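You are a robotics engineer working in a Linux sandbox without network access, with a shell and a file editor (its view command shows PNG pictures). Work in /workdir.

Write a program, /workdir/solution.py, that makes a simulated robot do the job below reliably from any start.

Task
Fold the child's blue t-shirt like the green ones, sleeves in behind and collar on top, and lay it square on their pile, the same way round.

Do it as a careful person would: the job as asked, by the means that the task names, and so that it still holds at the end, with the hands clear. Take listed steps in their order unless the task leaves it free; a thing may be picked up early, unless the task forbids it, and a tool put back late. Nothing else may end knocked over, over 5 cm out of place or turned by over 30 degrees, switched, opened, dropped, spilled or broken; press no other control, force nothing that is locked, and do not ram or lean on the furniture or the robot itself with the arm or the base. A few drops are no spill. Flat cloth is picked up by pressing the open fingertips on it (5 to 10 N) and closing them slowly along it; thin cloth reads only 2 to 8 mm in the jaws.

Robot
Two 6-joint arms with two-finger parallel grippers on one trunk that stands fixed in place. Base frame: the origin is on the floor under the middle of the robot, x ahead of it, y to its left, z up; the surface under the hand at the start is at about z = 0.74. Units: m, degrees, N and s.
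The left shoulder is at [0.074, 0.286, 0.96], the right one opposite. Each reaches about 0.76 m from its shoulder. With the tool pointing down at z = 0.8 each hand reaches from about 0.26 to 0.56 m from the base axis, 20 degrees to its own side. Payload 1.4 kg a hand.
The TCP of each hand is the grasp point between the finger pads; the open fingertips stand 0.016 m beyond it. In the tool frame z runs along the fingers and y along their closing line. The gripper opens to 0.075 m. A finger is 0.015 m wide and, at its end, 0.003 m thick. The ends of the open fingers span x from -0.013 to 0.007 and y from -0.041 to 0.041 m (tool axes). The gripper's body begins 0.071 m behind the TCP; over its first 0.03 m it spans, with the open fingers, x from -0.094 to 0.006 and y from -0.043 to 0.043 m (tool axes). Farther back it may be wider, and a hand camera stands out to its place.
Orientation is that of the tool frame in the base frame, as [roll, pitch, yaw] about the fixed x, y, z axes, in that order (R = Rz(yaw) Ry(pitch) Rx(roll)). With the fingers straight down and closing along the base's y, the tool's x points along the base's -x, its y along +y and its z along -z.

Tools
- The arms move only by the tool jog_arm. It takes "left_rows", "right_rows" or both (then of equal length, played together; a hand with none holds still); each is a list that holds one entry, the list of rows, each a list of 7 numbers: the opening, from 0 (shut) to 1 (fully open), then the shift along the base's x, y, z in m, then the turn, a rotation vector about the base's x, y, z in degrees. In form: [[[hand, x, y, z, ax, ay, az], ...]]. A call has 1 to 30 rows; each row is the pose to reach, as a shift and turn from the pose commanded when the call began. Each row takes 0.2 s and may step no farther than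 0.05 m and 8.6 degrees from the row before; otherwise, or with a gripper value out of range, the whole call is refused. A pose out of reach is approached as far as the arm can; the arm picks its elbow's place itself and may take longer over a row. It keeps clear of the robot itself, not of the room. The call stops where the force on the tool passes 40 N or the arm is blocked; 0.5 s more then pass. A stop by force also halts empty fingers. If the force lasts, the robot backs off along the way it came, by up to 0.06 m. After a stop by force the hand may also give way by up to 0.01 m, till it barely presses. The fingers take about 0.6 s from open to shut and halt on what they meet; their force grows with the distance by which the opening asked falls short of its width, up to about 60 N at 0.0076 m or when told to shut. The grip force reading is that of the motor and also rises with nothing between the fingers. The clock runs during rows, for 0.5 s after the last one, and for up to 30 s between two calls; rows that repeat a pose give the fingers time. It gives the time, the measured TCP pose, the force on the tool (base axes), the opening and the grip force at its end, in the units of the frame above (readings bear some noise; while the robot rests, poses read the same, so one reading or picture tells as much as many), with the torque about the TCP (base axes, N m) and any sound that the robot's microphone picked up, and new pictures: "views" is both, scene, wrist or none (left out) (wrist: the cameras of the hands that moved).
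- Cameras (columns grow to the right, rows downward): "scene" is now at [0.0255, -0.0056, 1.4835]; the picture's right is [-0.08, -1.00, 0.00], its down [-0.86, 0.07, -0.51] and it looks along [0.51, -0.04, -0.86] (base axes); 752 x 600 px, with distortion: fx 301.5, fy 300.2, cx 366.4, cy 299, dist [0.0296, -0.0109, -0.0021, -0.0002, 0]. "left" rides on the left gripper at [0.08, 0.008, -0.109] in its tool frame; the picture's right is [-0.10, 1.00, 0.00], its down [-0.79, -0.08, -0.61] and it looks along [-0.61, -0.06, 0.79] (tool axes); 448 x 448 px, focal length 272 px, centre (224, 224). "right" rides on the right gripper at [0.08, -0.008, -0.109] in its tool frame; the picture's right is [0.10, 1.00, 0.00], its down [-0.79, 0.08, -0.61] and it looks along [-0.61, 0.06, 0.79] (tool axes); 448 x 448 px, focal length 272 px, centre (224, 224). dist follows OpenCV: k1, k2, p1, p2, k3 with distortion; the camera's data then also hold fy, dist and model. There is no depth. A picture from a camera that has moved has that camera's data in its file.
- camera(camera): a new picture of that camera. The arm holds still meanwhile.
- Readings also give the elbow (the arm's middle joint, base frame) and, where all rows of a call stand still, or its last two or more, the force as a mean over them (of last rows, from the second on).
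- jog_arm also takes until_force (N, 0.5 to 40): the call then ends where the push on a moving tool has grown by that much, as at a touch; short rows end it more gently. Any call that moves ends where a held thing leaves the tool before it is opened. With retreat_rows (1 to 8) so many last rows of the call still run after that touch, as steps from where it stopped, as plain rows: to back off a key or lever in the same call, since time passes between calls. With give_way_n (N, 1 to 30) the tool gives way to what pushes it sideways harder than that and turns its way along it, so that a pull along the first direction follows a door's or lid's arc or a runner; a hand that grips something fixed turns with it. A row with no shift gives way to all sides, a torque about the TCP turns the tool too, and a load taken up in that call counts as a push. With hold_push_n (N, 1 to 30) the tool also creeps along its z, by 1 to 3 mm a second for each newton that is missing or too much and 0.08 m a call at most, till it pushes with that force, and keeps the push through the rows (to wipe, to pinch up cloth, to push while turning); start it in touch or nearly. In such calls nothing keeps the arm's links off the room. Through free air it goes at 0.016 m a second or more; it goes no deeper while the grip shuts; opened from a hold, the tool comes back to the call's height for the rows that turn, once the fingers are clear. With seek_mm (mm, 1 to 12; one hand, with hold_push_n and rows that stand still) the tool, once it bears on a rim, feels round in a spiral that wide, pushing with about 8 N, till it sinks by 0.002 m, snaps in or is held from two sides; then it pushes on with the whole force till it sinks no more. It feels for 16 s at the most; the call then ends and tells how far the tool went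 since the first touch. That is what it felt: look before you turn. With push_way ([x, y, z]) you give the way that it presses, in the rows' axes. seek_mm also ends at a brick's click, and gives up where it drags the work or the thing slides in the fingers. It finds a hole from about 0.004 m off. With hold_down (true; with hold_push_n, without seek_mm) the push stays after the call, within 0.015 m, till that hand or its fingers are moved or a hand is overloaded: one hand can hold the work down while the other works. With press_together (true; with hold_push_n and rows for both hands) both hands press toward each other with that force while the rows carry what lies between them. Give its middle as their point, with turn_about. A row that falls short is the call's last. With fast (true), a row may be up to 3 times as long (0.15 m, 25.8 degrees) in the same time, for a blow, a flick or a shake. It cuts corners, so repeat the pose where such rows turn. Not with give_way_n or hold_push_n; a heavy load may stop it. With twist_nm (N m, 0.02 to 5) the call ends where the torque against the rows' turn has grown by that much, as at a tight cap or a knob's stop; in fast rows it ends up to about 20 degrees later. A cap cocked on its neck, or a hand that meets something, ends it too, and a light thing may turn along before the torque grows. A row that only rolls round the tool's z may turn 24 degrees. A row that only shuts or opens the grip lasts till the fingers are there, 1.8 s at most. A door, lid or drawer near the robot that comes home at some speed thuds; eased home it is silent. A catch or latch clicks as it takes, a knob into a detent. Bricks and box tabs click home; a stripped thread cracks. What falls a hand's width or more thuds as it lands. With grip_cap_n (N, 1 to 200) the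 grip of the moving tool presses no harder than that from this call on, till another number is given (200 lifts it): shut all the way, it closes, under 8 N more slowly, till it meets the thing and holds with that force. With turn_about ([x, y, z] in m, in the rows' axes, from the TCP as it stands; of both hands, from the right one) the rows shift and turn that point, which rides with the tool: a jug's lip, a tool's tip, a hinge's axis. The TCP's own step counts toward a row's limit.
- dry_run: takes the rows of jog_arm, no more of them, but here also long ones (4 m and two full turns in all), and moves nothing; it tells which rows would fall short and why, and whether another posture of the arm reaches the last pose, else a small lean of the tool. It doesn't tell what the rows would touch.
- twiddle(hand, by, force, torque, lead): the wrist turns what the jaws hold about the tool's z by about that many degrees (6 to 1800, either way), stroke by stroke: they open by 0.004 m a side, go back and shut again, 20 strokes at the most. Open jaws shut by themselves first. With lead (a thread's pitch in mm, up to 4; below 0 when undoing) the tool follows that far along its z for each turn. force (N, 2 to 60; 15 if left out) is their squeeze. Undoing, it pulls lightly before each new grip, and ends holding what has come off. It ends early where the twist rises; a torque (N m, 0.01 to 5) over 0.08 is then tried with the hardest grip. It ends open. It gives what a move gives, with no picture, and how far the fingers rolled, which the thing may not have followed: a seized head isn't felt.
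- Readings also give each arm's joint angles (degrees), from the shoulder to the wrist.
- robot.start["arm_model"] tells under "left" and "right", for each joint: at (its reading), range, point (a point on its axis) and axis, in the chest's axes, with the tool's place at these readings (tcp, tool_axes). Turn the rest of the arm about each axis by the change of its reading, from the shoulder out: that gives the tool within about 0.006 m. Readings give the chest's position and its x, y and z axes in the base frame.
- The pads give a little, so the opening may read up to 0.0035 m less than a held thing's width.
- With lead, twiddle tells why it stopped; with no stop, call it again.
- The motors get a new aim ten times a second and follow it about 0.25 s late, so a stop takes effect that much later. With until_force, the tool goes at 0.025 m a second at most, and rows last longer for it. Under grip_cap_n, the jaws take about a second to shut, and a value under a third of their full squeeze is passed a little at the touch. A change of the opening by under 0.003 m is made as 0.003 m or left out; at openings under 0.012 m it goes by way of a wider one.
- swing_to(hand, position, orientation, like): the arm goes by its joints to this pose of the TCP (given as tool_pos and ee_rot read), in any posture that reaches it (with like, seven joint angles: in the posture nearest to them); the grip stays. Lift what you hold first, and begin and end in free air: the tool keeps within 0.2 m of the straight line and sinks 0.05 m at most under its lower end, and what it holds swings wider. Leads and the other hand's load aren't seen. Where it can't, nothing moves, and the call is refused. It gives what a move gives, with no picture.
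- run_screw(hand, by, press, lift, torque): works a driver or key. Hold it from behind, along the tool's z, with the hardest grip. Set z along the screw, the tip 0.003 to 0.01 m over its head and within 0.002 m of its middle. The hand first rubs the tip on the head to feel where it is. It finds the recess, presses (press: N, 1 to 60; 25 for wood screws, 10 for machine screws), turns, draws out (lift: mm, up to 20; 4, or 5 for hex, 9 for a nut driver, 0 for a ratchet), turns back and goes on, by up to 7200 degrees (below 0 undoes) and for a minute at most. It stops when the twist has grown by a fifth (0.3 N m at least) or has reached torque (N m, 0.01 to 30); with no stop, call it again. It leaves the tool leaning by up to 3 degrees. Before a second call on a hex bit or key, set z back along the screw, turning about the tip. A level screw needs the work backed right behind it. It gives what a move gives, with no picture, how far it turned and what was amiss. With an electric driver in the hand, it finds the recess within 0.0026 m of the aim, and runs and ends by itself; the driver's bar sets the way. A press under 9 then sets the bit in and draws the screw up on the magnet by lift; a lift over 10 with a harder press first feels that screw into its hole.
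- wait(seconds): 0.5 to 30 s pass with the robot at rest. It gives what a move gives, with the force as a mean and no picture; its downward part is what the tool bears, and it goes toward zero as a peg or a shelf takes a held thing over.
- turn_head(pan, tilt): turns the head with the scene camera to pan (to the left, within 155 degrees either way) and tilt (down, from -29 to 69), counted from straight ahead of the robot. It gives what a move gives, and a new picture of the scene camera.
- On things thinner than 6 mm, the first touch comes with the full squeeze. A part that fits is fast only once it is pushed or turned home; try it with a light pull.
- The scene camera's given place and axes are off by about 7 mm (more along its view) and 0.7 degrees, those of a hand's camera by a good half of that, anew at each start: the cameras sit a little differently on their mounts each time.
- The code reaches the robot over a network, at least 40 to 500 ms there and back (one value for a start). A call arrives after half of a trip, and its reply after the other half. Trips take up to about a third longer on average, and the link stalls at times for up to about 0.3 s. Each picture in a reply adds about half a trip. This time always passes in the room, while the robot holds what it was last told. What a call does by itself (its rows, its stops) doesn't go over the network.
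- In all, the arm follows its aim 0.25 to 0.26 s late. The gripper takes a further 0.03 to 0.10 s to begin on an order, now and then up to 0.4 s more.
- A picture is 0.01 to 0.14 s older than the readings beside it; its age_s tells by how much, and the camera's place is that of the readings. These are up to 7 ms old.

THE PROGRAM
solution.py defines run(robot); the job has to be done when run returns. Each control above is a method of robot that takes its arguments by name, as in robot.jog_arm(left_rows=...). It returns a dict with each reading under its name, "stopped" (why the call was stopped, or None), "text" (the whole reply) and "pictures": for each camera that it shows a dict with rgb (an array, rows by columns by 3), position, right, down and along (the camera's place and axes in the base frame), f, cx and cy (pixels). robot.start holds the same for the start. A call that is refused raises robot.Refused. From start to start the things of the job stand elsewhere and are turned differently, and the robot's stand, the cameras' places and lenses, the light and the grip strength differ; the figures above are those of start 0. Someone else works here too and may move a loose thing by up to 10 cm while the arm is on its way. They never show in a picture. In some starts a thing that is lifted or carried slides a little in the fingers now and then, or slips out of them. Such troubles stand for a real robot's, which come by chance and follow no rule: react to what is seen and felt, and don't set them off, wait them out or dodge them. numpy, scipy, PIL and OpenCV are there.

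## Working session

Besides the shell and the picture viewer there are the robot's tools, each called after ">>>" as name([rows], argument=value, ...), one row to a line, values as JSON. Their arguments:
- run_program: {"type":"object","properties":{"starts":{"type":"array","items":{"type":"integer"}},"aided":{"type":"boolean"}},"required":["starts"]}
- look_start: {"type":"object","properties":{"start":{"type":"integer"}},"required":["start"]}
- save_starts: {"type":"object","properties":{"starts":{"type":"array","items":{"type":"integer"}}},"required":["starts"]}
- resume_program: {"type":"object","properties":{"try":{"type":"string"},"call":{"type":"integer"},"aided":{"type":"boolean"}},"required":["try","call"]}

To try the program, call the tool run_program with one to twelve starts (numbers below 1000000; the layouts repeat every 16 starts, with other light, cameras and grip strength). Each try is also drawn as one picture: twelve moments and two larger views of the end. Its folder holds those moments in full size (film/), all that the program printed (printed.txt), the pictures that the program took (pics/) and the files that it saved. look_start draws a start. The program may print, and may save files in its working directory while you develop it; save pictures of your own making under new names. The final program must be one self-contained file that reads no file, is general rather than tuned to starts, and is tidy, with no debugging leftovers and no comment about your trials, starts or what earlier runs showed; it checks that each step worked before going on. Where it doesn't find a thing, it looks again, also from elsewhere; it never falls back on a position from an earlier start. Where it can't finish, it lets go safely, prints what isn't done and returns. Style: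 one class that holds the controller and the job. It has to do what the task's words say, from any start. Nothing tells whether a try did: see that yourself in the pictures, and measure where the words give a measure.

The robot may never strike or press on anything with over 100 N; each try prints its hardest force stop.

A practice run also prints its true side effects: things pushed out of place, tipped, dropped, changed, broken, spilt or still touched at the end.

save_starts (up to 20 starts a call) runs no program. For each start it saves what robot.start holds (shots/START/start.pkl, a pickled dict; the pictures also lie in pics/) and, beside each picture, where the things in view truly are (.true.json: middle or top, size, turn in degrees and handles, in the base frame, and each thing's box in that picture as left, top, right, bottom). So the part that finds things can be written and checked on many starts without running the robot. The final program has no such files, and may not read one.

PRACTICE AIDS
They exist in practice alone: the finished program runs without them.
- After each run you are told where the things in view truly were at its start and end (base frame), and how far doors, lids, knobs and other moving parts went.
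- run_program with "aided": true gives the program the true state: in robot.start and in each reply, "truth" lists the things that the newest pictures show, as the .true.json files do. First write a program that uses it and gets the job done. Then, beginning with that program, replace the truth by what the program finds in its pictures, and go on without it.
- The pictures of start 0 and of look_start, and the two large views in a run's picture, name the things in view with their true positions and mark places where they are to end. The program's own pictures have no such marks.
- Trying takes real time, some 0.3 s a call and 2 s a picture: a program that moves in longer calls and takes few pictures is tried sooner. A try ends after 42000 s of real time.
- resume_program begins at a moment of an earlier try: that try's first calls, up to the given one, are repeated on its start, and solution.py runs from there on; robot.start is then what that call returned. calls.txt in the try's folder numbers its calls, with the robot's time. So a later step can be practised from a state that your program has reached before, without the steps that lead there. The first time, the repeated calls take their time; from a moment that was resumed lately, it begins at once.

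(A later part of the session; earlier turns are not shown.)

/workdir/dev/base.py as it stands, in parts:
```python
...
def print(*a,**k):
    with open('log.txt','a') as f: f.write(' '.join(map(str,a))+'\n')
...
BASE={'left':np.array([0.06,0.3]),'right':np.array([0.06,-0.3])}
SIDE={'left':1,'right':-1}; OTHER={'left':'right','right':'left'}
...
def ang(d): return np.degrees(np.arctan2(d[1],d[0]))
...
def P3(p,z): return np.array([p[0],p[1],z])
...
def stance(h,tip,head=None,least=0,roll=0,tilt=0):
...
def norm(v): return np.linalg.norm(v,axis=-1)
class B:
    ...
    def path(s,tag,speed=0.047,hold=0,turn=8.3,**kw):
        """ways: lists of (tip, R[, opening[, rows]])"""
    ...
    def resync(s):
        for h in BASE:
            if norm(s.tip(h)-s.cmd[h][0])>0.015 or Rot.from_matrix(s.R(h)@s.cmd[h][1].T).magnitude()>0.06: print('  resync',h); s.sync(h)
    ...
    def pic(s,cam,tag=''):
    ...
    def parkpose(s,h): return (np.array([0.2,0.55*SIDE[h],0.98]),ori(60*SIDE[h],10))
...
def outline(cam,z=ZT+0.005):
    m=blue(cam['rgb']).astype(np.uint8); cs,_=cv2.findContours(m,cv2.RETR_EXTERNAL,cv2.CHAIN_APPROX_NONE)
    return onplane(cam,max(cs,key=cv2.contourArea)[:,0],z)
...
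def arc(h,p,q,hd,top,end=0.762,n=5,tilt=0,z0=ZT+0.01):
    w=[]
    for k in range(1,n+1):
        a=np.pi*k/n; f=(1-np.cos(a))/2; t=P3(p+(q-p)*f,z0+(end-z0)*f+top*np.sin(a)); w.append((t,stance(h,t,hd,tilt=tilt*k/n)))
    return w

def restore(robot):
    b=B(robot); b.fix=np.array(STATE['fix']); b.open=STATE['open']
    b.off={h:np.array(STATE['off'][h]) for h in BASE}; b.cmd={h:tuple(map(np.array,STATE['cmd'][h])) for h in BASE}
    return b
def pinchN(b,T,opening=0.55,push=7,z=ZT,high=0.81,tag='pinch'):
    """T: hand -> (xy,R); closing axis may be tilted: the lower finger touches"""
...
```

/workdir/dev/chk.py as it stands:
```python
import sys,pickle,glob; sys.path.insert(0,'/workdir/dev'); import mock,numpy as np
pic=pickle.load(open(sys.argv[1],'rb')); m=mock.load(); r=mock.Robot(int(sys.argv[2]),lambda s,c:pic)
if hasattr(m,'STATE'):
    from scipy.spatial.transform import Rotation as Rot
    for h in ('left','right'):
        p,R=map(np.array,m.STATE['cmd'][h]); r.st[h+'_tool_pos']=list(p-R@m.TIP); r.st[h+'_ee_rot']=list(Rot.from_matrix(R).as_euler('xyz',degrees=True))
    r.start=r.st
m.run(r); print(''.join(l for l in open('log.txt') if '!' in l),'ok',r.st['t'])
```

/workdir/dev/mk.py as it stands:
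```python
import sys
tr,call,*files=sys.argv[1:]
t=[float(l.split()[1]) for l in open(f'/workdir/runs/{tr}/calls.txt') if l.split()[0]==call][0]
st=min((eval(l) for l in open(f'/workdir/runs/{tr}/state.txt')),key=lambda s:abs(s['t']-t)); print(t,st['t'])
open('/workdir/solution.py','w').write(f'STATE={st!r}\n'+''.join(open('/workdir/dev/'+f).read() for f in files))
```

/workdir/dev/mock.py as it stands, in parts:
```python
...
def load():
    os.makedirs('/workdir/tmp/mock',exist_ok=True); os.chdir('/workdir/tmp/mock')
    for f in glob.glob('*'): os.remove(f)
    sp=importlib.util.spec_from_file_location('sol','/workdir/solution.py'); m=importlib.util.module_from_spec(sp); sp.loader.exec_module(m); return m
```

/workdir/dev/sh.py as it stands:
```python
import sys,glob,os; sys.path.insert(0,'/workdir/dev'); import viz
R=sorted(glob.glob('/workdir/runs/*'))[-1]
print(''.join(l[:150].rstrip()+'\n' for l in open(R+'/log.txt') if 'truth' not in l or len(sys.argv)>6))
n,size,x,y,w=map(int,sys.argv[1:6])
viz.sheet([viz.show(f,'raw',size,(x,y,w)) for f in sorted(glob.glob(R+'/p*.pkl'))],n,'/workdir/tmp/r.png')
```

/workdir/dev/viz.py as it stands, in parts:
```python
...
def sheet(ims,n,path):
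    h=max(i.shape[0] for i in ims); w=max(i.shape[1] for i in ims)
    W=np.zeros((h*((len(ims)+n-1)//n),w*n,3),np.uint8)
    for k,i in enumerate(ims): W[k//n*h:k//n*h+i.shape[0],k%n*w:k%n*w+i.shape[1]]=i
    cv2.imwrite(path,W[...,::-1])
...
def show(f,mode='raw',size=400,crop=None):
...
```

View /workdir/start0/pics/000_scene.png

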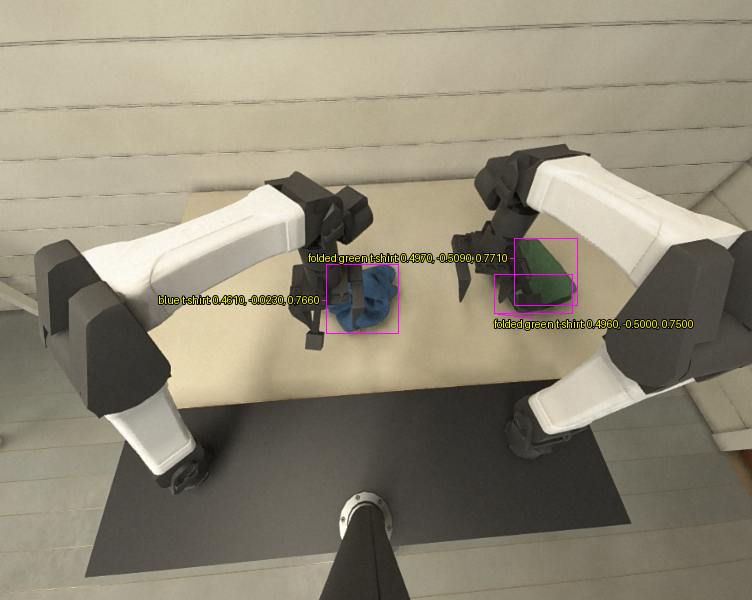

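```bash
cd /workdir; cat shots/0/pics/*scene*.true.json | head -100; ls runs/020_start7 runs/020_start7/*/; cat runs/020_start7/calls.txt | tail -30; cat dev/mock.py; cat dev/e10.py dev/e11.py dev/e12.py
```

```text
{"time_s": 0.0, "things": [{"name": "blue t-shirt", "centre": [0.461, -0.023, 0.766], "corners": [[0.391, -0.095, 0.771], [0.552, -0.123, 0.747], [0.505, 0.083, 0.748], [0.353, 0.023, 0.745]], "top_z": 0.813, "own_corners": [[0.478, -0.031, 0.741], [0.449, 0.029, 0.741], [0.431, 0.067, 0.745], [0.52, -0.102, 0.741]], "lies_open": 0.24, "neck": [0.471, 0.092, 0.741], "box": [326, 264, 398, 333]}, {"name": "folded green t-shirt", "centre": [0.497, -0.509, 0.771], "size": [0.189, 0.229, 0.021], "yaw": -76.0, "tilt": 0, "foot_top_z": [0.761, 0.782], "box": [514, 238, 577, 305]}, {"name": "folded green t-shirt", "centre": [0.496, -0.5, 0.75], "size": [0.189, 0.229, 0.021], "yaw": -78.0, "tilt": 0, "foot_top_z": [0.738, 0.762], "box": [494, 274, 572, 313]}]}runs/020_start7:
calls.txt
film
film.png
log.txt
p01_left_pinched.pkl
p02_right_pinched.pkl
p03_scene_up.pkl
p04_scene_wide.pkl
p05_scene_wide.pkl
p06_scene_wide.pkl
p07_scene_wide.pkl
p08_scene_laid.pkl
pics
printed.txt
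solution.py
state.txt

runs/020_start7/film/:
00_68s.png
01_78s.png
02_85s.png
03_94s.png
04_102s.png
05_108s.png
06_112s.png
07_113s.png
08_114s.png
09_115s.png
10_121s.png
11_121s.png

runs/020_start7/pics/:
063_left.json
063_left.png
064_right.json
064_right.png
066_scene.json
066_scene.png
068_scene.json
068_scene.png
070_scene.json
070_scene.png
072_scene.json
072_scene.png
074_scene.json
074_scene.png
077_scene.json
077_scene.png
32 81.4 s camera
33 81.7 s camera
34 84.9 s jog_arm
35 85.9 s jog_arm
36 86.8 s jog_arm
37 87.7 s jog_arm
38 88.7 s jog_arm
39 88.9 s camera
40 93.9 s jog_arm
41 94.0 s camera
42 94.3 s camera
43 97.2 s jog_arm
44 101.6 s jog_arm
45 105.1 s jog_arm
46 108.0 s jog_arm
47 108.2 s camera
48 108.5 s camera
49 110.2 s jog_arm
50 110.4 s camera
51 111.6 s jog_arm
52 111.8 s camera
53 112.8 s jog_arm
54 113.0 s camera
55 114.0 s jog_arm
56 114.2 s camera
57 115.2 s jog_arm
58 115.4 s camera
59 116.4 s jog_arm
60 120.5 s jog_arm
61 120.7 s camera
"""Kinematic stand-in for the robot: checks rows and reach, replays saved pictures."""
import sys,os,pickle,glob,importlib.util,numpy as np
from scipy.spatial.transform import Rotation as Rot
sys.path.insert(0,'/workdir/dev'); import base
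class Robot:
    class Refused(Exception): pass
    def __init__(s,start,pics):
        s.start=pickle.load(open(f'/workdir/shots/{start}/start.pkl','rb')); s.st=dict(s.start); s.pics=pics; s.k=0; s.calls=0
    def jog_arm(s,fast=False,**kw):
        s.st=dict(s.st,text='t: 0',stopped=None); s.calls+=1
        assert len({len(kw[k][0]) for k in kw if k.endswith('rows') and k!='retreat_rows'})==1
        for h in('left','right'):
            if h+'_rows' not in kw: continue
            rows=np.array(kw[h+'_rows'][0]); assert 1<=len(rows)<=30 and np.isfinite(rows).all(); m=3 if fast else 1
            p=np.array(s.st[h+'_tool_pos']); R=Rot.from_euler('xyz',s.st[h+'_ee_rot'],degrees=True); q=np.zeros(7); worst=(9,)
            for r in rows:
                assert 0<=r[0]<=1 and np.linalg.norm(r[1:4]-q[1:4])<=0.05*m and (Rot.from_rotvec(r[4:],degrees=True)*Rot.from_rotvec(q[4:],degrees=True).inv()).magnitude()<=np.radians(8.6*m),r
                q=r; RR=(Rot.from_rotvec(r[4:],degrees=True)*R); t=p+r[1:4]+RR.as_matrix()@base.TIP
                worst=min(worst,(base.slack(h,t,RR.as_matrix()),tuple(t.round(3).tolist()),tuple(base.joints(h,t,RR.as_matrix())[0].round().tolist())))
            if worst[0]<-1: print('call',s.calls,h,'OUT OF REACH',worst)
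            s.st[h+'_tool_pos']=list(p+q[1:4]); s.st[h+'_ee_rot']=list(RR.as_euler('xyz',degrees=True)); s.st[h+'_gripper_width']=max(q[0]*0.075,0.004)
        s.st['t']+=0.2*len(rows)+0.7
        return s.st
    def turn_head(s,**k): return dict(s.st,**s.camera('scene'))
    def wait(s,seconds): return s.st
    def camera(s,camera):
        c=s.pics(s,camera)
        return {'stopped':None,'text':'t: 0','truth':c.get('truth',[]),'pictures':{camera:c}}
def load():
    os.makedirs('/workdir/tmp/mock',exist_ok=True); os.chdir('/workdir/tmp/mock')
    for f in glob.glob('*'): os.remove(f)
    sp=importlib.util.spec_from_file_location('sol','/workdir/solution.py'); m=importlib.util.module_from_spec(sp); sp.loader.exec_module(m); return m
def run(robot):
    b=restore(robot); h='right'; T=40
    p=np.array([0.57,-0.046]); R=stance(h,P3(p+[0,0.03],0.80),0,tilt=T); print(joints(h,P3(p,0.75),R))
    scoop(b,{h:(p,np.array([0,1.]),R)},bite=0.035)
    b.pic(h,'pinched'); b.pic('scene','pinched')
    p=b.tip(h)[:2]
    w=[(P3(p,0.755),R)]+[(np.array(t),stance(h,np.array(t),0,tilt=T)) for t in ([0.53,-0.05,0.755],[0.495,-0.11,0.76],[0.487,-0.18,0.785],[0.486,-0.24,0.80],[0.484,-0.30,0.80])]
    b.path('drag',right=w,speed=0.03); b.pic('scene','mid'); b.pic(h,'mid')
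    w=[(np.array(t),stance(h,np.array(t)+[0,-0.05,0.04],0,tilt=T)) for t in ([0.478,-0.38,0.797],[0.475,-0.42,0.79])]
    b.path('drag',right=w,speed=0.03); b.pic('scene','end'); b.pic(h,'end')
    p,R=b.cmd[h]; up=np.array([0,0,1.])
    q=p+[0,-0.08,0.09]
    b.path('release',right=[(p+up*0.012,R,0.5),(p+up*0.012,R),(p+[0,-0.06,0.018],R),(q,stance(h,q,0,tilt=20)),b.parkpose(h)])
    b.pic('scene','done')
def run(robot):
    b=restore(robot); h='right'
    def W(t,tilt): t=np.array(t); return (t,stance(h,t,0,tilt=tilt))
    b.path('lift',right=[W([0.565,-0.01,0.78],40),W([0.56,0.02,0.86],35),W([0.54,0.06,0.93],25),W([0.50,0.0,1.0],15)],speed=0.04); b.pic('scene','hang'); b.pic(h,'hang')
    b.path('carry',right=[W([0.487,-0.265,0.99],15)],speed=0.04); b.pic('scene','over')
    b.path('lay',right=[W([0.487,-0.268,0.945],15),W([0.483,-0.32,0.915],25),W([0.48,-0.375,0.865],35)],speed=0.03); b.pic('scene','mid')
    t=np.array([0.476,-0.42,0.792])
    b.path('lay',right=[W([0.477,-0.41,0.82],40),(t,stance(h,t+[0,-0.05,0.04],0,tilt=40))],speed=0.03)
    p,R=b.cmd[h]; up=np.array([0,0,1.])
    q=p+[0,-0.08,0.09]
    b.path('release',right=[(p+up*0.012,R,0.5),(p+up*0.012,R),(p+[0,-0.06,0.018],R),(q,stance(h,q,0,tilt=20)),b.parkpose(h)])
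    b.pic('scene','done')
def run(robot):
    b=restore(robot); h='right'
    p=np.array([0.497,0.048]); R=ori(0,42,90); print(joints(h,P3(p,0.75),R),slack(h,P3(p+[0.03,0],0.75),R))
    scoop(b,{h:(p,np.array([1.,0]),R)},bite=0.045)
    b.pic(h,'pinched')
    def W(t,hd,l,roll): t=np.array(t); return (t,stance(h,t,hd,l,roll))
    b.path('lift',right=[W([0.535,0.045,0.78],0,42,90),W([0.55,0.04,0.86],10,40,80),W([0.56,0.02,0.93],20,30,70),W([0.53,-0.08,1.0],20,20,70)],speed=0.04); b.pic('scene','hang'); b.pic(h,'hang')
    b.path('roll',right=[W([0.52,-0.18,1.0],10,20,0),W([0.56,-0.30,1.0],0,20,-60),W([0.585,-0.35,1.0],4,20,-90)],speed=0.04); b.pic('scene','over')
    b.path('lay',right=[W([0.585,-0.35,0.955],4,20,-90),W([0.52,-0.354,0.915],4,25,-90),W([0.465,-0.358,0.86],4,35,-90)],speed=0.03); b.pic('scene','mid')
    b.path('lay',right=[W([0.425,-0.361,0.815],4,40,-90),W([0.41,-0.362,0.792],4,40,-90)],speed=0.03)
    p,R=b.cmd[h]; up=np.array([0,0,1.])
    q=p+[-0.07,0,0.09]
    b.path('release',right=[(p+up*0.012,R,0.5),(p+up*0.012,R),(p+[-0.06,0,0.018],ori(4,33,-90)),(q,ori(0,20,-70)),b.parkpose(h)])
    b.pic('scene','done')
```

```bash
cd /workdir; ls runs/010_start7/*.pkl runs/012_start7/*.pkl; python3 dev/viz.py 4 400 'top:runs/010_start7/p*scene*.pkl' 'top:runs/012_start7/p*scene_folded.pkl' 'top:runs/020_start7/p04*.pkl' 'top:runs/020_start7/p05*.pkl' 'top:runs/019_start7/p*laid.pkl'
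```

```text
runs/010_start7/p01_scene_s0.pkl
runs/010_start7/p02_scene_s1.pkl
runs/010_start7/p03_scene_s2.pkl
runs/010_start7/p04_scene_sleeve.pkl
runs/010_start7/p05_left_hem.pkl
runs/010_start7/p06_left_hem.pkl
runs/010_start7/p07_scene_s2.pkl
runs/010_start7/p08_scene_sleeve.pkl
runs/010_start7/p09_right_hem.pkl
runs/010_start7/p10_right_hem.pkl
runs/010_start7/p11_scene_sides.pkl
runs/012_start7/p01_scene_s0.pkl
runs/012_start7/p02_left_pinched.pkl
runs/012_start7/p03_right_pinched.pkl
runs/012_start7/p04_scene_mid.pkl
runs/012_start7/p05_left_down.pkl
runs/012_start7/p06_right_down.pkl
runs/012_start7/p07_scene_folded.pkl
```

View /workdir/tmp/r.png

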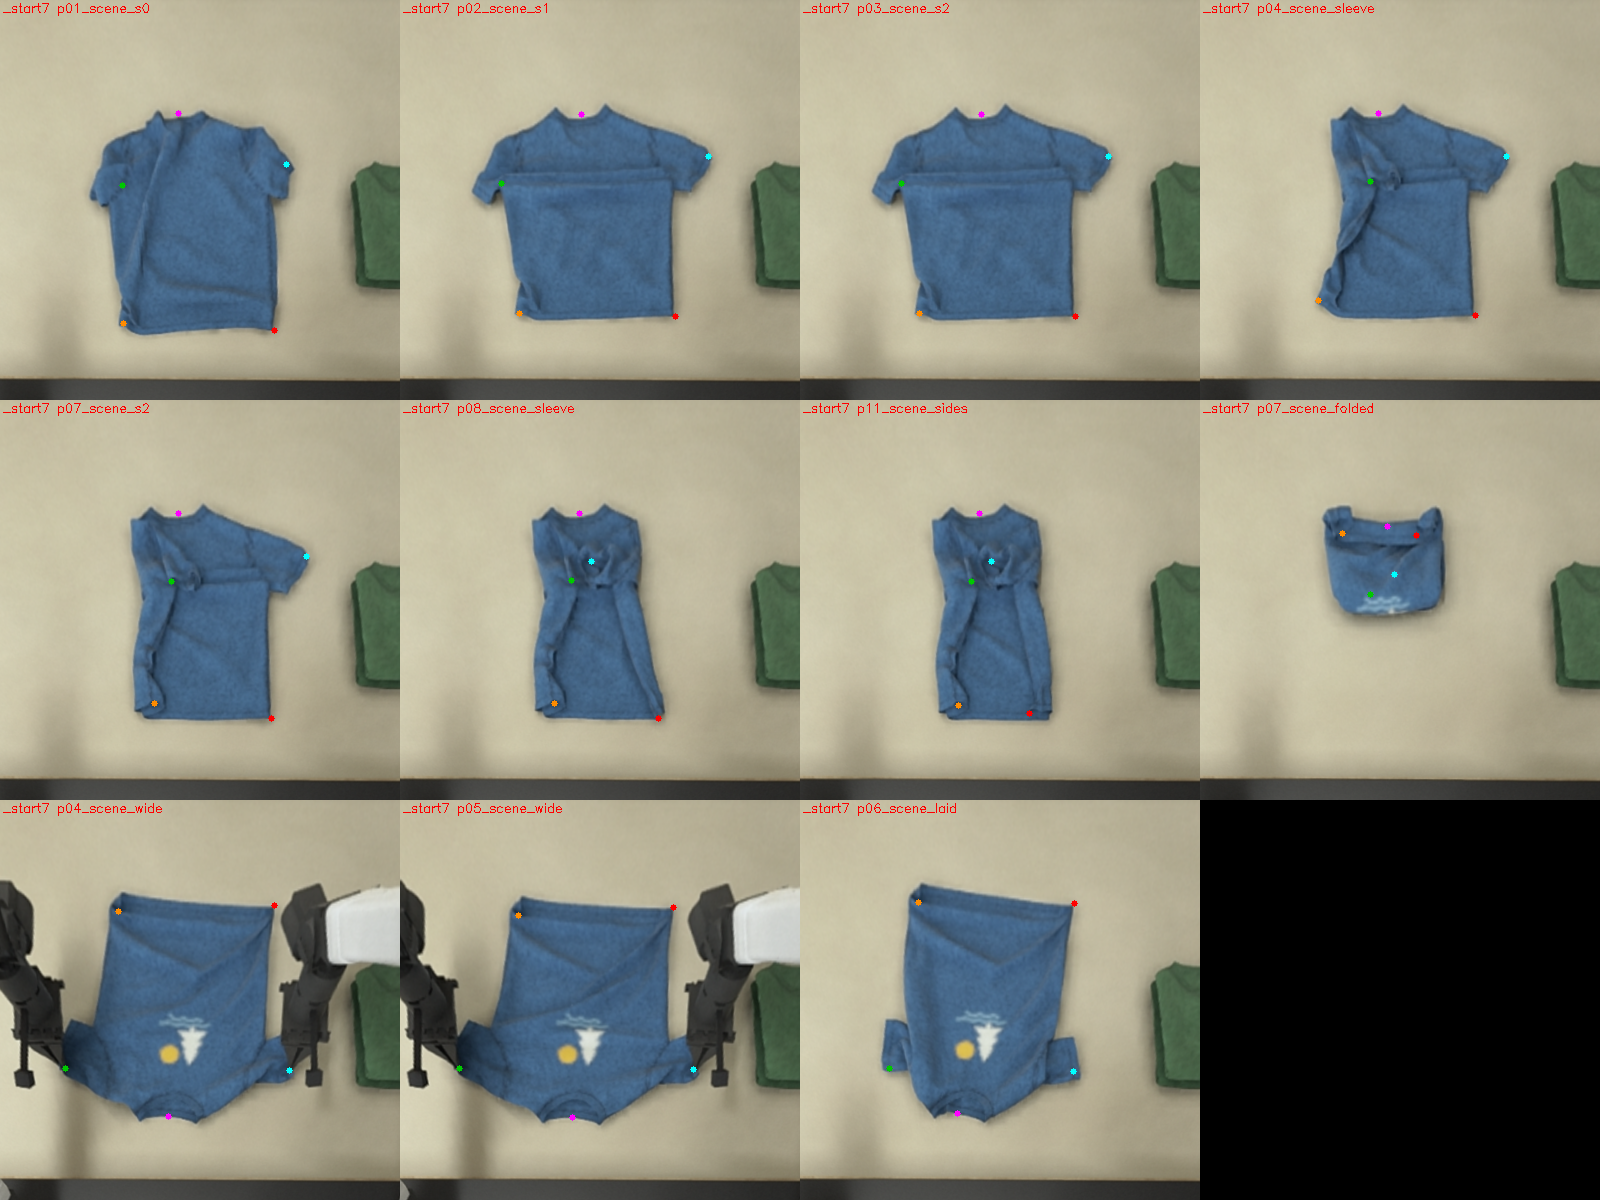

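```bash
cd /workdir; cat > dev/e16.py <<'E'
def frame(O):
    F=O[O[:,0]>O[:,0].max()-0.2]
    l=F[np.argmax(F@[1,1])]; r=F[np.argmax(F@[1,-1])]; N=O[O[:,0]<O[:,0].min()+0.012]; n=(N[np.argmax(N[:,1])]+N[np.argmin(N[:,1])])/2
    o=(l+r)/2; L=norm(o-n); V=(o-n)/L
    return n,V,np.array([-V[1],V[0]]),L
def edgefold(b,h,p,q,hd,top,end,tag,opening=0.5,sweep=0.035):
    R=stance(h,P3(p,0.78),hd)
    pinchN(b,{h:(p,R)},opening=opening,push=6)
    e=(q-p)/norm(q-p); w=arc(h,p,q,hd,top,end,6); R=w[-1][1]; t=P3(q+e*sweep,end+0.002); u=t-R[:,2]*0.05+[0,0,0.03]
    b.path(tag,**{h:w},speed=0.035)
    b.path('release',**{h:[(w[-1][0],R,0.2,2),(t,R,None,2),(u,R)]+[b.parkpose(h)]}); b.resync()
def run(robot):
    b=restore(robot)
    b.path('down',**{h:[(P3(b.cmd[h][0],0.748),b.cmd[h][1])] for h in BASE})
    W={}
    for h in BASE:
        p,R=b.cmd[h]; q=p+[0,SIDE[h]*0.035,0.002]; W[h]=[(p,R,0.2,2),(q,R,None,2),(q+[0,0,0.08],R),b.parkpose(h)]
    b.path('release',**W); b.resync()
    cam=b.pic('scene','flat'); O=outline(cam); n,V,U,L=frame(O); hd=ang(V); print(n,V,L)
    half=0.088
    for h in BASE:
        sd=SIDE[h]; O=outline(cam); Q=np.c_[(O-n)@U*sd,(O-n)@V]
        F=Q[Q[:,1]<0.22]; S=F[np.argmax(F[:,0])]; S=F[F[:,0]>S[0]-0.015].mean(0); print('sleeve',S)
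        edgefold(b,h,n+U*sd*(S[0]-0.003)+V*S[1],n+U*sd*(2*half-(S[0]-0.017)+0.02)+V*S[1],hd,0.07,0.765,'sleeve')
        cam=b.pic('scene','sleeve'); O=outline(cam); Q=np.c_[(O-n)@U*sd,(O-n)@V]
        F=Q[Q[:,1]>L-0.04]; su=F[:,0].max(); sv=F[F[:,0]>su-0.03][:,1].max()-0.025; print('hem',su,sv)
        edgefold(b,h,n+U*sd*(su-0.003)+V*sv,n+U*sd*(2*half-(su-0.017)+0.015)+V*sv,hd,0.03,0.756,'hem',sweep=0.03)
        cam=b.pic('scene','side')
E
python3 dev/mk.py 020_start7 52 base.py e16.py; python3 dev/chk.py /workdir/runs/020_start7/p04_scene_wide.pkl 7
```

```text
111.8 111.6
call 14 right OUT OF REACH (np.float64(-14.435762667862006), (0.415, 0.097, 0.847), (46.0, 74.0, 14.0, 88.0, -5.0, 53.0))
call 18 right OUT OF REACH (np.float64(-1.348244690395184), (0.687, 0.005, 0.758), (33.0, 88.0, 23.0, 19.0, -32.0, 24.0))
 ok 61.0
```

>>> resume_program(try="020_start7", call=52, aided=true)

```text
start 7: the program crashed; ended at 162 s after 18 calls; force stops 0; side effects: guest tee is still touched; picture: runs/021_start7/film.png
truly, at the start (base frame, m): blue t-shirt middle [0.445, -0.035, 0.766], its own corners (two of the hem, then the upper outer ends) [[0.462, -0.044, 0.741], [0.435, 0.018, 0.741], [0.417, 0.056, 0.745], [0.503, -0.116, 0.741]], the middle of its top edge [0.458, 0.079, 0.741], 24% lying open; folded green t-shirt middle [0.48, -0.357, 0.771], turned -86.0 degrees; folded green t-shirt middle [0.481, -0.352, 0.75], turned -89.0 degrees
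truly, at the end (base frame, m): blue t-shirt middle [0.489, 0.048, 0.748], its own corners (two of the hem, then the upper outer ends) [[0.708, -0.099, 0.756], [0.663, 0.081, 0.753], [0.392, 0.048, 0.76], [0.436, 0.055, 0.751]], the middle of its top edge [0.3, 0.065, 0.742], 60% lying open; folded green t-shirt middle [0.481, -0.352, 0.75], turned -89.0 degrees; folded green t-shirt middle [0.48, -0.357, 0.771], turned -86.0 degrees
Traceback (most recent call last):
  File "solution.py", line 298, in run
    F=Q[Q[:,1]>L-0.04]; su=F[:,0].max(); sv=F[F[:,0]>su-0.03][:,1].max()-0.025; print('hem',su,sv)
                           ~~~~~~~~~~^^
ValueError: zero-size array to reduction operation maximum which has no identity
```

```bash
cd /workdir; python3 dev/sh.py 4 450 250 130 260
```

```text
down t=112.8 wall=5 | l [0.404 0.277 0.751] e[ 4 -1  3] F[-3  0  4] w3.4 | r [ 0.402 -0.141  0.747] e[ 2  1 -1] F[1 1 2] w1.9
release t=116.9 wall=18 | l [0.201 0.555 0.979] e[ 1  5 -1] F[-2 -5 -4] w14.4 | r [ 0.202 -0.55   0.976] e[ 2  0 -4] F[-4  5 -4] w14.8
[0.304 0.066] [ 0.996 -0.087] 0.3990130376647155
sleeve [0.226 0.084]
over t=120.5 wall=20 | l [0.411 0.283 0.762] e[4 2 4] F[-1  0  2] w37.6
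pinch t=123.4 wall=34 | l [0.406 0.28  0.742] e[ 6 -2  9] F[0 0 4] w2.3
sleeve t=126.5 wall=57 | l [0.391 0.05  0.766] e[4 4 1] F[-6  4  0] w2.3
release t=131.2 wall=68 | l [0.202 0.555 0.979] e[ 2  5 -1] F[1 3 0] w15.2
hem 0.14617175935194118 0.3504704465687349
over t=135.4 wall=72 | l [0.667 0.182 0.758] e[2 3 0] F[-11   2   1] w37.2
pinch t=138.3 wall=86 | l [0.672 0.179 0.745] e[20 -2 21] F[0 0 2] w3.0
hem t=140.4 wall=97 | l [0.662 0.103 0.759] e[3 5 3] F[-3  2  0] w2.7
release t=145.3 wall=110 | l [0.202 0.551 0.978] e[ 2  1 -2] F[-2 -5 -3] w14.8
sleeve [0.218 0.113]
over t=148.9 wall=113 | r [ 0.396 -0.159  0.757] e[-2 -1 -1] F[-1  0  2] w37.6
pinch t=151.8 wall=129 | r [ 0.393 -0.154  0.74 ] e[2 6 8] F[-1  1  6] w2.3
sleeve t=154.9 wall=149 | r [0.418 0.057 0.763] e[ 1 -4 -2] F[-9 -9  1] w2.3
release t=161.2 wall=184 | r [0.418 0.086 0.764] e[ 218  636 -216] F[-2 -2  2] w15.2
     > right hand out of reach, approached as far as the arm can: row 4 (row 4: the arm can't take that pose from this posture; short by 0.007 m and 0
```

View /workdir/tmp/r.png

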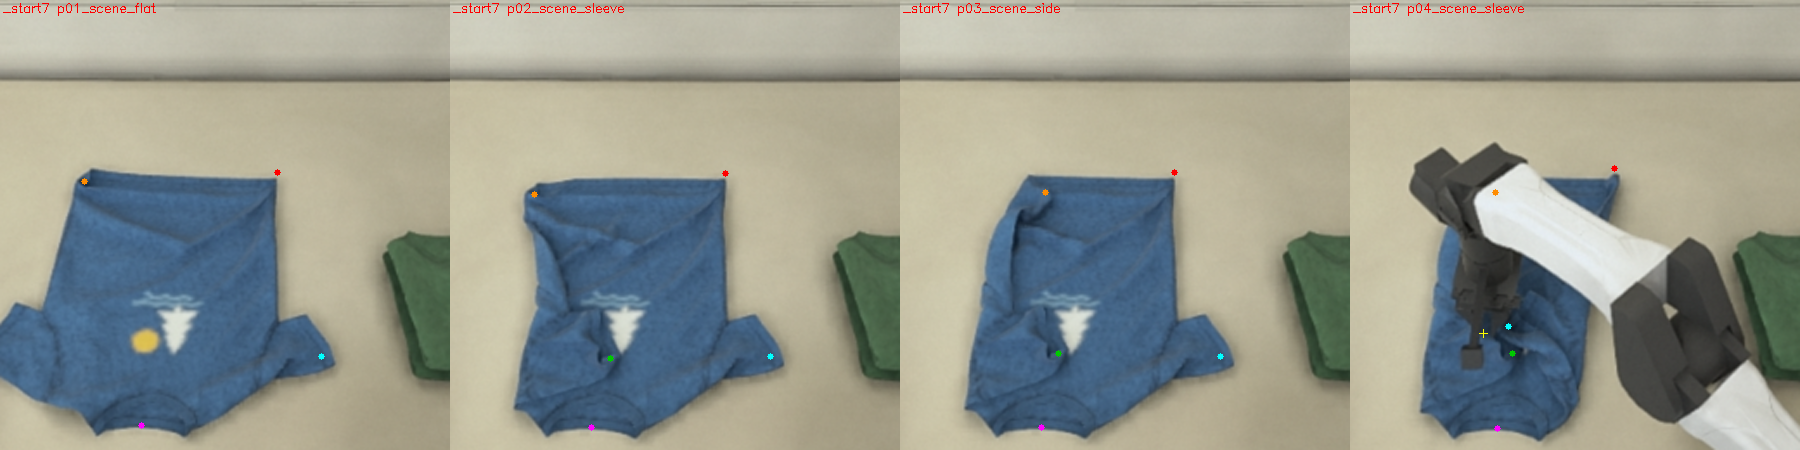

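```bash
cd /workdir; python3 - <<'E'
import pickle
print(pickle.load(open('runs/012_start7/p07_scene_folded.pkl','rb'))['truth'])
E
grep -h "ITER\|lane" runs/007_start{0,2,3,4,6,7}/log.txt | cut -c1-80
python3 - <<'E'
import sys,glob; sys.path.insert(0,'/workdir/dev'); import viz,numpy as np
ims=[]
for s in (0,2,3,4,6,7):
    fs=sorted(glob.glob(f'/workdir/runs/007_start{s}/p*laid*.pkl'))
    row=[viz.show(f,'top',300) for f in fs]; row+=[np.zeros_like(row[0])]*(5-len(row)); ims+=row
viz.sheet(ims,5,'/workdir/tmp/r.png')
E
```

```text
[{'name': 'blue t-shirt', 'centre': [0.582, 0.048, 0.757], 'corners': [[0.513, -0.046, 0.763], [0.669, -0.052, 0.771], [0.665, 0.166, 0.77], [0.503, 0.134, 0.764]], 'top_z': 0.79, 'own_corners': [[0.646, -0.005, 0.774], [0.651, 0.133, 0.782], [0.536, 0.082, 0.77], [0.573, 0.036, 0.762]], 'lies_open': 0.26, 'neck': [0.664, 0.05, 0.742]}, {'name': 'folded green t-shirt', 'centre': [0.48, -0.357, 0.771], 'size': [0.189, 0.229, 0.021], 'yaw': -86.0, 'tilt': 0, 'foot_top_z': [0.761, 0.782]}, {'name': 'folded green t-shirt', 'centre': [0.481, -0.352, 0.75], 'size': [0.189, 0.229, 0.021], 'yaw': -89.0, 'tilt': 0, 'foot_top_z': [0.738, 0.762]}]
lane 0 fling
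ITER 0 ends [np.False_, np.False_, np.True_, np.False_] [array([0.44 , 0.096]), 
ITER 1 (0, 3) [np.True_, np.False_, np.True_, np.True_] [array([ 0.312, -0.096])
ITER 2 (0, 1) [np.True_, np.True_, np.True_, np.True_] [array([0.47 , 0.014]), a
ITER 3 (0, 1) [np.True_, np.True_, np.True_, np.True_] [array([ 0.495, -0.   ]),
ITER 4 (0, 3) [np.True_, np.False_, np.True_, np.True_] [array([ 0.312, -0.096])
lane 2 drag
ITER 0 ends [np.False_, np.False_, np.True_, np.False_] [array([ 0.565, -0.009])
ITER 1 (0, 1) [np.True_, np.True_, np.True_, np.True_] [array([0.601, 0.012]), a
ITER 2 (0, 1) [np.True_, np.True_, np.True_, np.True_] [array([0.277, 0.134]), a
ITER 3 (0, 1) [np.True_, np.True_, np.True_, np.True_] [array([0.279, 0.135]), a
ITER 4 (0, 1) [np.True_, np.True_, np.True_, np.True_] [array([0.306, 0.106]), a
lane 3 away
ITER 0 ends [np.False_, np.False_, np.True_, np.True_] [array([0.455, 0.19 ]), a
ITER 1 (0, 1) [np.True_, np.True_, np.True_, np.False_] [array([0.456, 0.04 ]), 
ITER 2 (0, 1) [np.True_, np.True_, np.True_, np.False_] [array([0.456, 0.041]), 
ITER 3 (0, 1) [np.True_, np.True_, np.True_, np.False_] [array([0.456, 0.04 ]), 
ITER 4 (0, 1) [np.True_, np.True_, np.True_, np.False_] [array([0.456, 0.041]), 
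lane 4 fling
ITER 0 ends [np.False_, np.False_, np.True_, np.True_] [array([0.467, 0.188]), a
ITER 1 ('far', []) [False, False, False, False] [array([0.283, 0.211]), array([ 
ITER 2 (0, 1) [np.True_, np.True_, np.True_, np.True_] [array([ 0.442, -0.097]),
ITER 3 (0, 1) [np.True_, np.True_, np.True_, np.True_] [array([ 0.442, -0.097]),
ITER 4 (0, 1) [np.True_, np.True_, np.False_, np.True_] [array([ 0.442, -0.097])
lane 6 drag
ITER 0 ends [np.False_, np.False_, np.True_, np.False_] [array([0.478, 0.006]), 
ITER 1 ('far', [0]) [np.True_, np.False_, False, False] [array([0.295, 0.148]), 
ITER 2 (0, 1) [np.True_, np.True_, np.True_, np.False_] [array([ 0.471, -0.113])
ITER 3 (0, 1) [np.True_, np.True_, np.False_, np.False_] [array([ 0.31 , -0.206]
ITER 4 (0, 1) [np.True_, np.True_, np.True_, np.False_] [array([ 0.487, -0.133])
lane 7 away
ITER 0 ends [np.False_, np.False_, np.True_, np.False_] [array([0.424, 0.089]), 
ITER 1 (0, 1) [np.True_, np.True_, np.True_, np.True_] [array([0.363, 0.155]), a
ITER 2 (0, 1) [np.True_, np.True_, np.False_, np.True_] [array([0.302, 0.156]), 
ITER 3 (0, 1) [np.True_, np.True_, np.False_, np.True_] [array([0.294, 0.156]), 
ITER 4 (0, 1) [np.True_, np.True_, np.False_, np.True_] [array([0.296, 0.157]), 
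```

View /workdir/tmp/r.png

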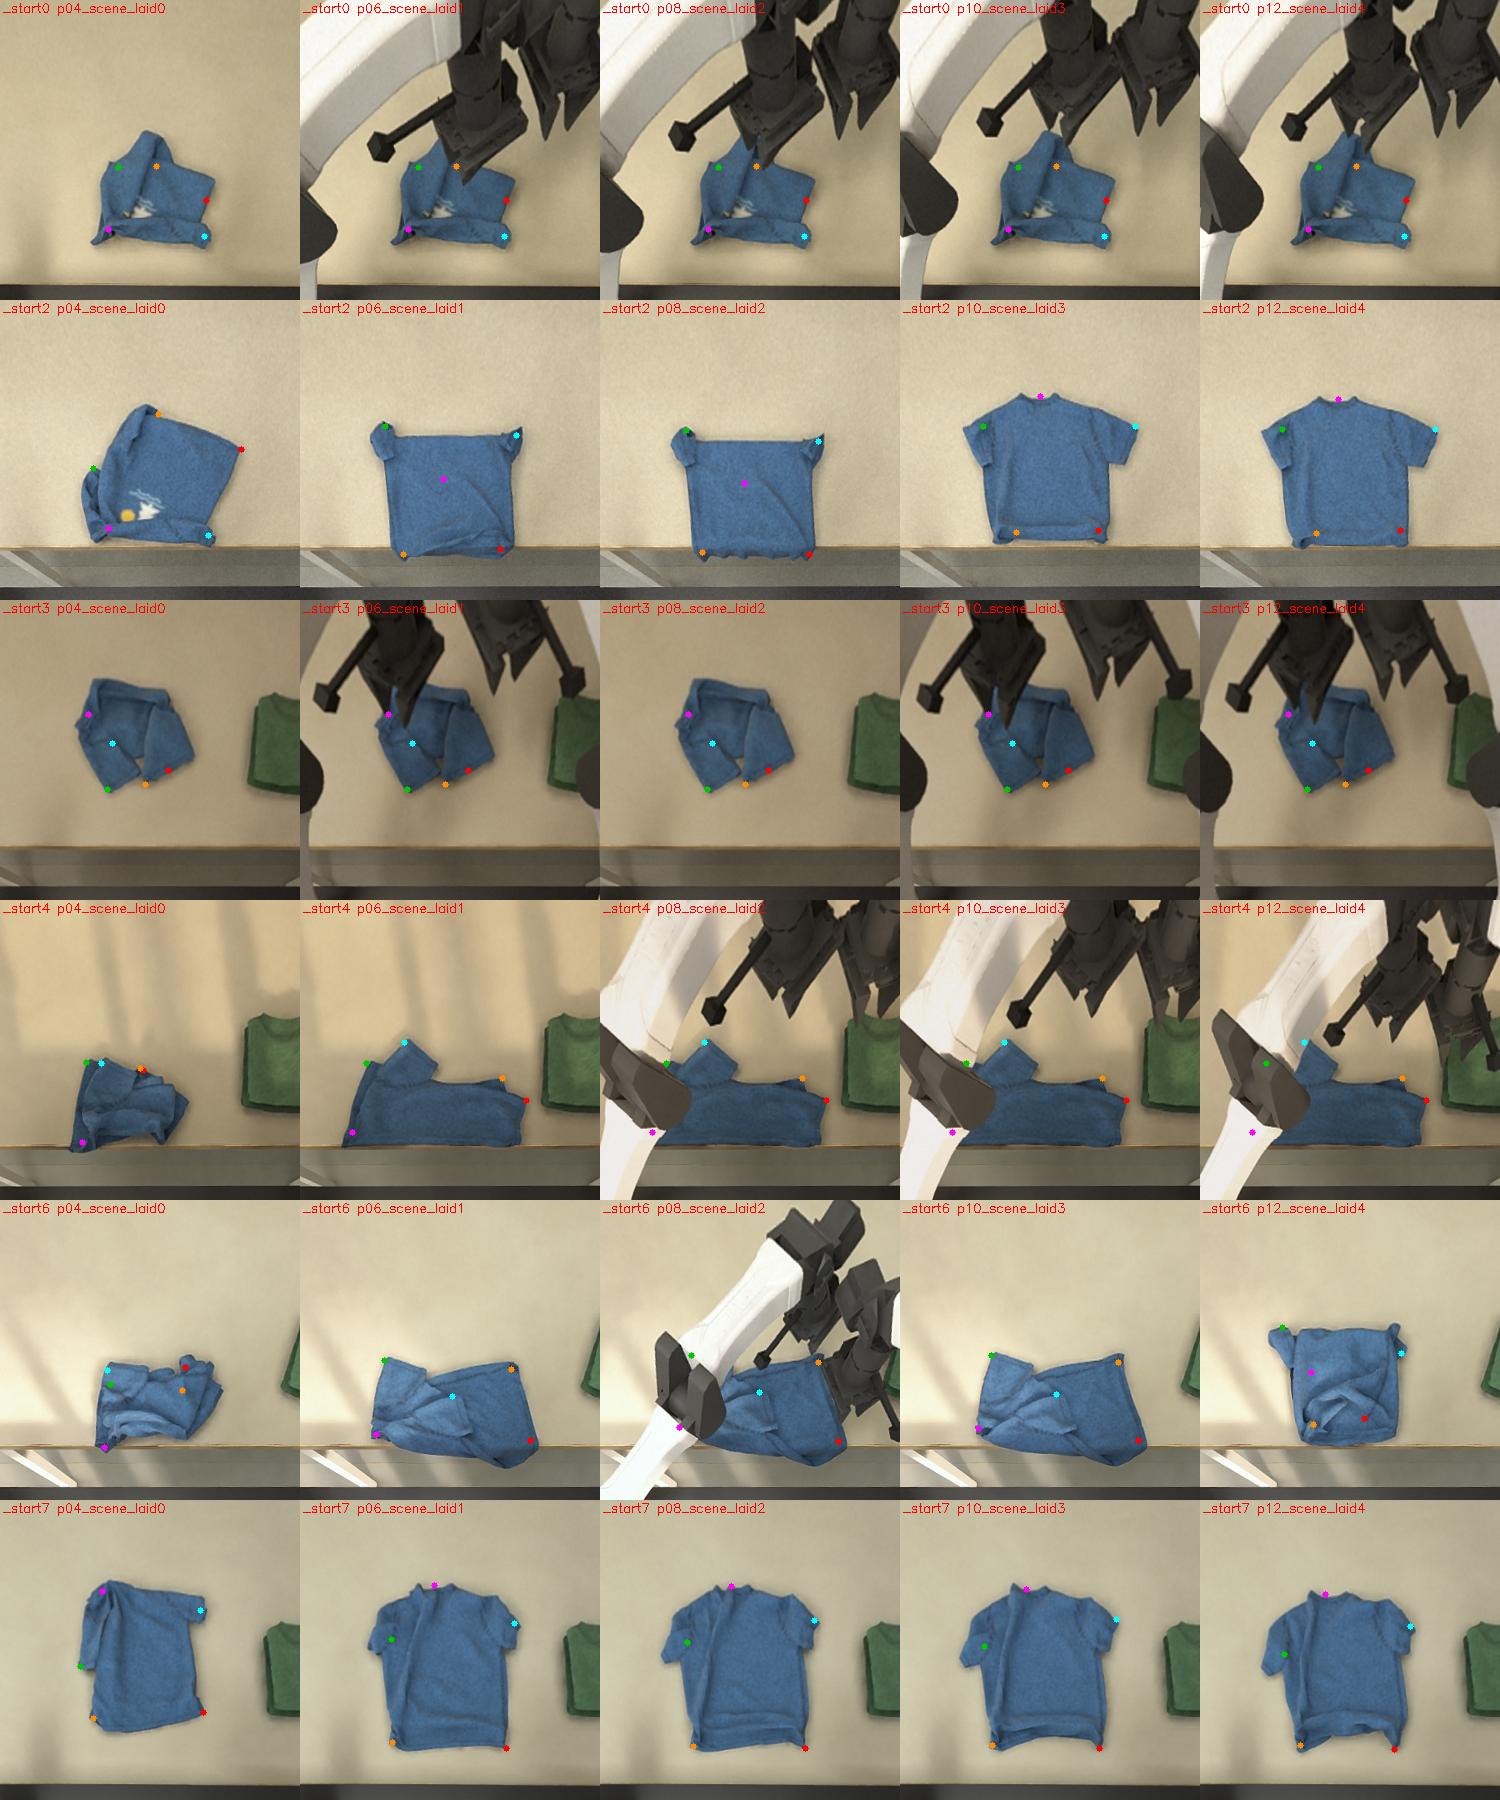

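```bash
cd /workdir; cat dev/e13.py; ls runs/01[789]_start7/*.pkl; python3 dev/viz.py 4 400 'runs/017_start7/p*scene*.pkl' 'runs/018_start7/p*scene*.pkl' 'runs/019_start7/p*scene*.pkl'
```

```text
def run(robot):
    b=resumed(robot,CAL7); yc=0.05
    P={'left':np.array([0.652,0.16]),'right':np.array([0.654,-0.068])}
    pinchN(b,{h:(P[h],stance(h,P3(P[h],0.80),az(h,P[h])*0.7)) for h in BASE},0.4)
    for h in BASE: b.pic(h,'pinched')
    d=0.23
    both(b,'lift',yc,d,[(0.64,0.82,40),(0.55,1.0,45),(0.47,1.17,55)])
    d=taut(b,yc,d,(0.47,1.17,55))
    both(b,'set',yc,d,[(0.47,1.17,55)]); b.pic('scene','taut')
    both(b,'drag',yc,d,[(0.58,1.17,60),(0.68,1.155,70),(0.68,1.11,65),(0.55,0.95,42),(0.42,0.83,25),(0.33,0.78,12),(0.30,0.756,10)])
    for h in BASE: b.pic(h,'down')
    w=b.release('left','right',opening=0.4); b.path('release',**{h:w[h]+[b.parkpose(h)] for h in w}); b.resync()
    b.pic('scene','laid')
runs/017_start7/p01_left_pinched.pkl
runs/017_start7/p02_right_pinched.pkl
runs/017_start7/p03_scene_taut.pkl
runs/017_start7/p04_left_down.pkl
runs/017_start7/p05_right_down.pkl
runs/017_start7/p06_scene_laid.pkl
runs/018_start7/p01_left_pinched.pkl
runs/018_start7/p02_right_pinched.pkl
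runs/018_start7/p03_scene_taut.pkl
runs/018_start7/p04_left_down.pkl
runs/018_start7/p05_right_down.pkl
runs/018_start7/p06_scene_laid.pkl
runs/019_start7/p01_left_pinched.pkl
runs/019_start7/p02_right_pinched.pkl
runs/019_start7/p03_scene_taut.pkl
runs/019_start7/p04_left_down.pkl
runs/019_start7/p05_right_down.pkl
runs/019_start7/p06_scene_laid.pkl
```

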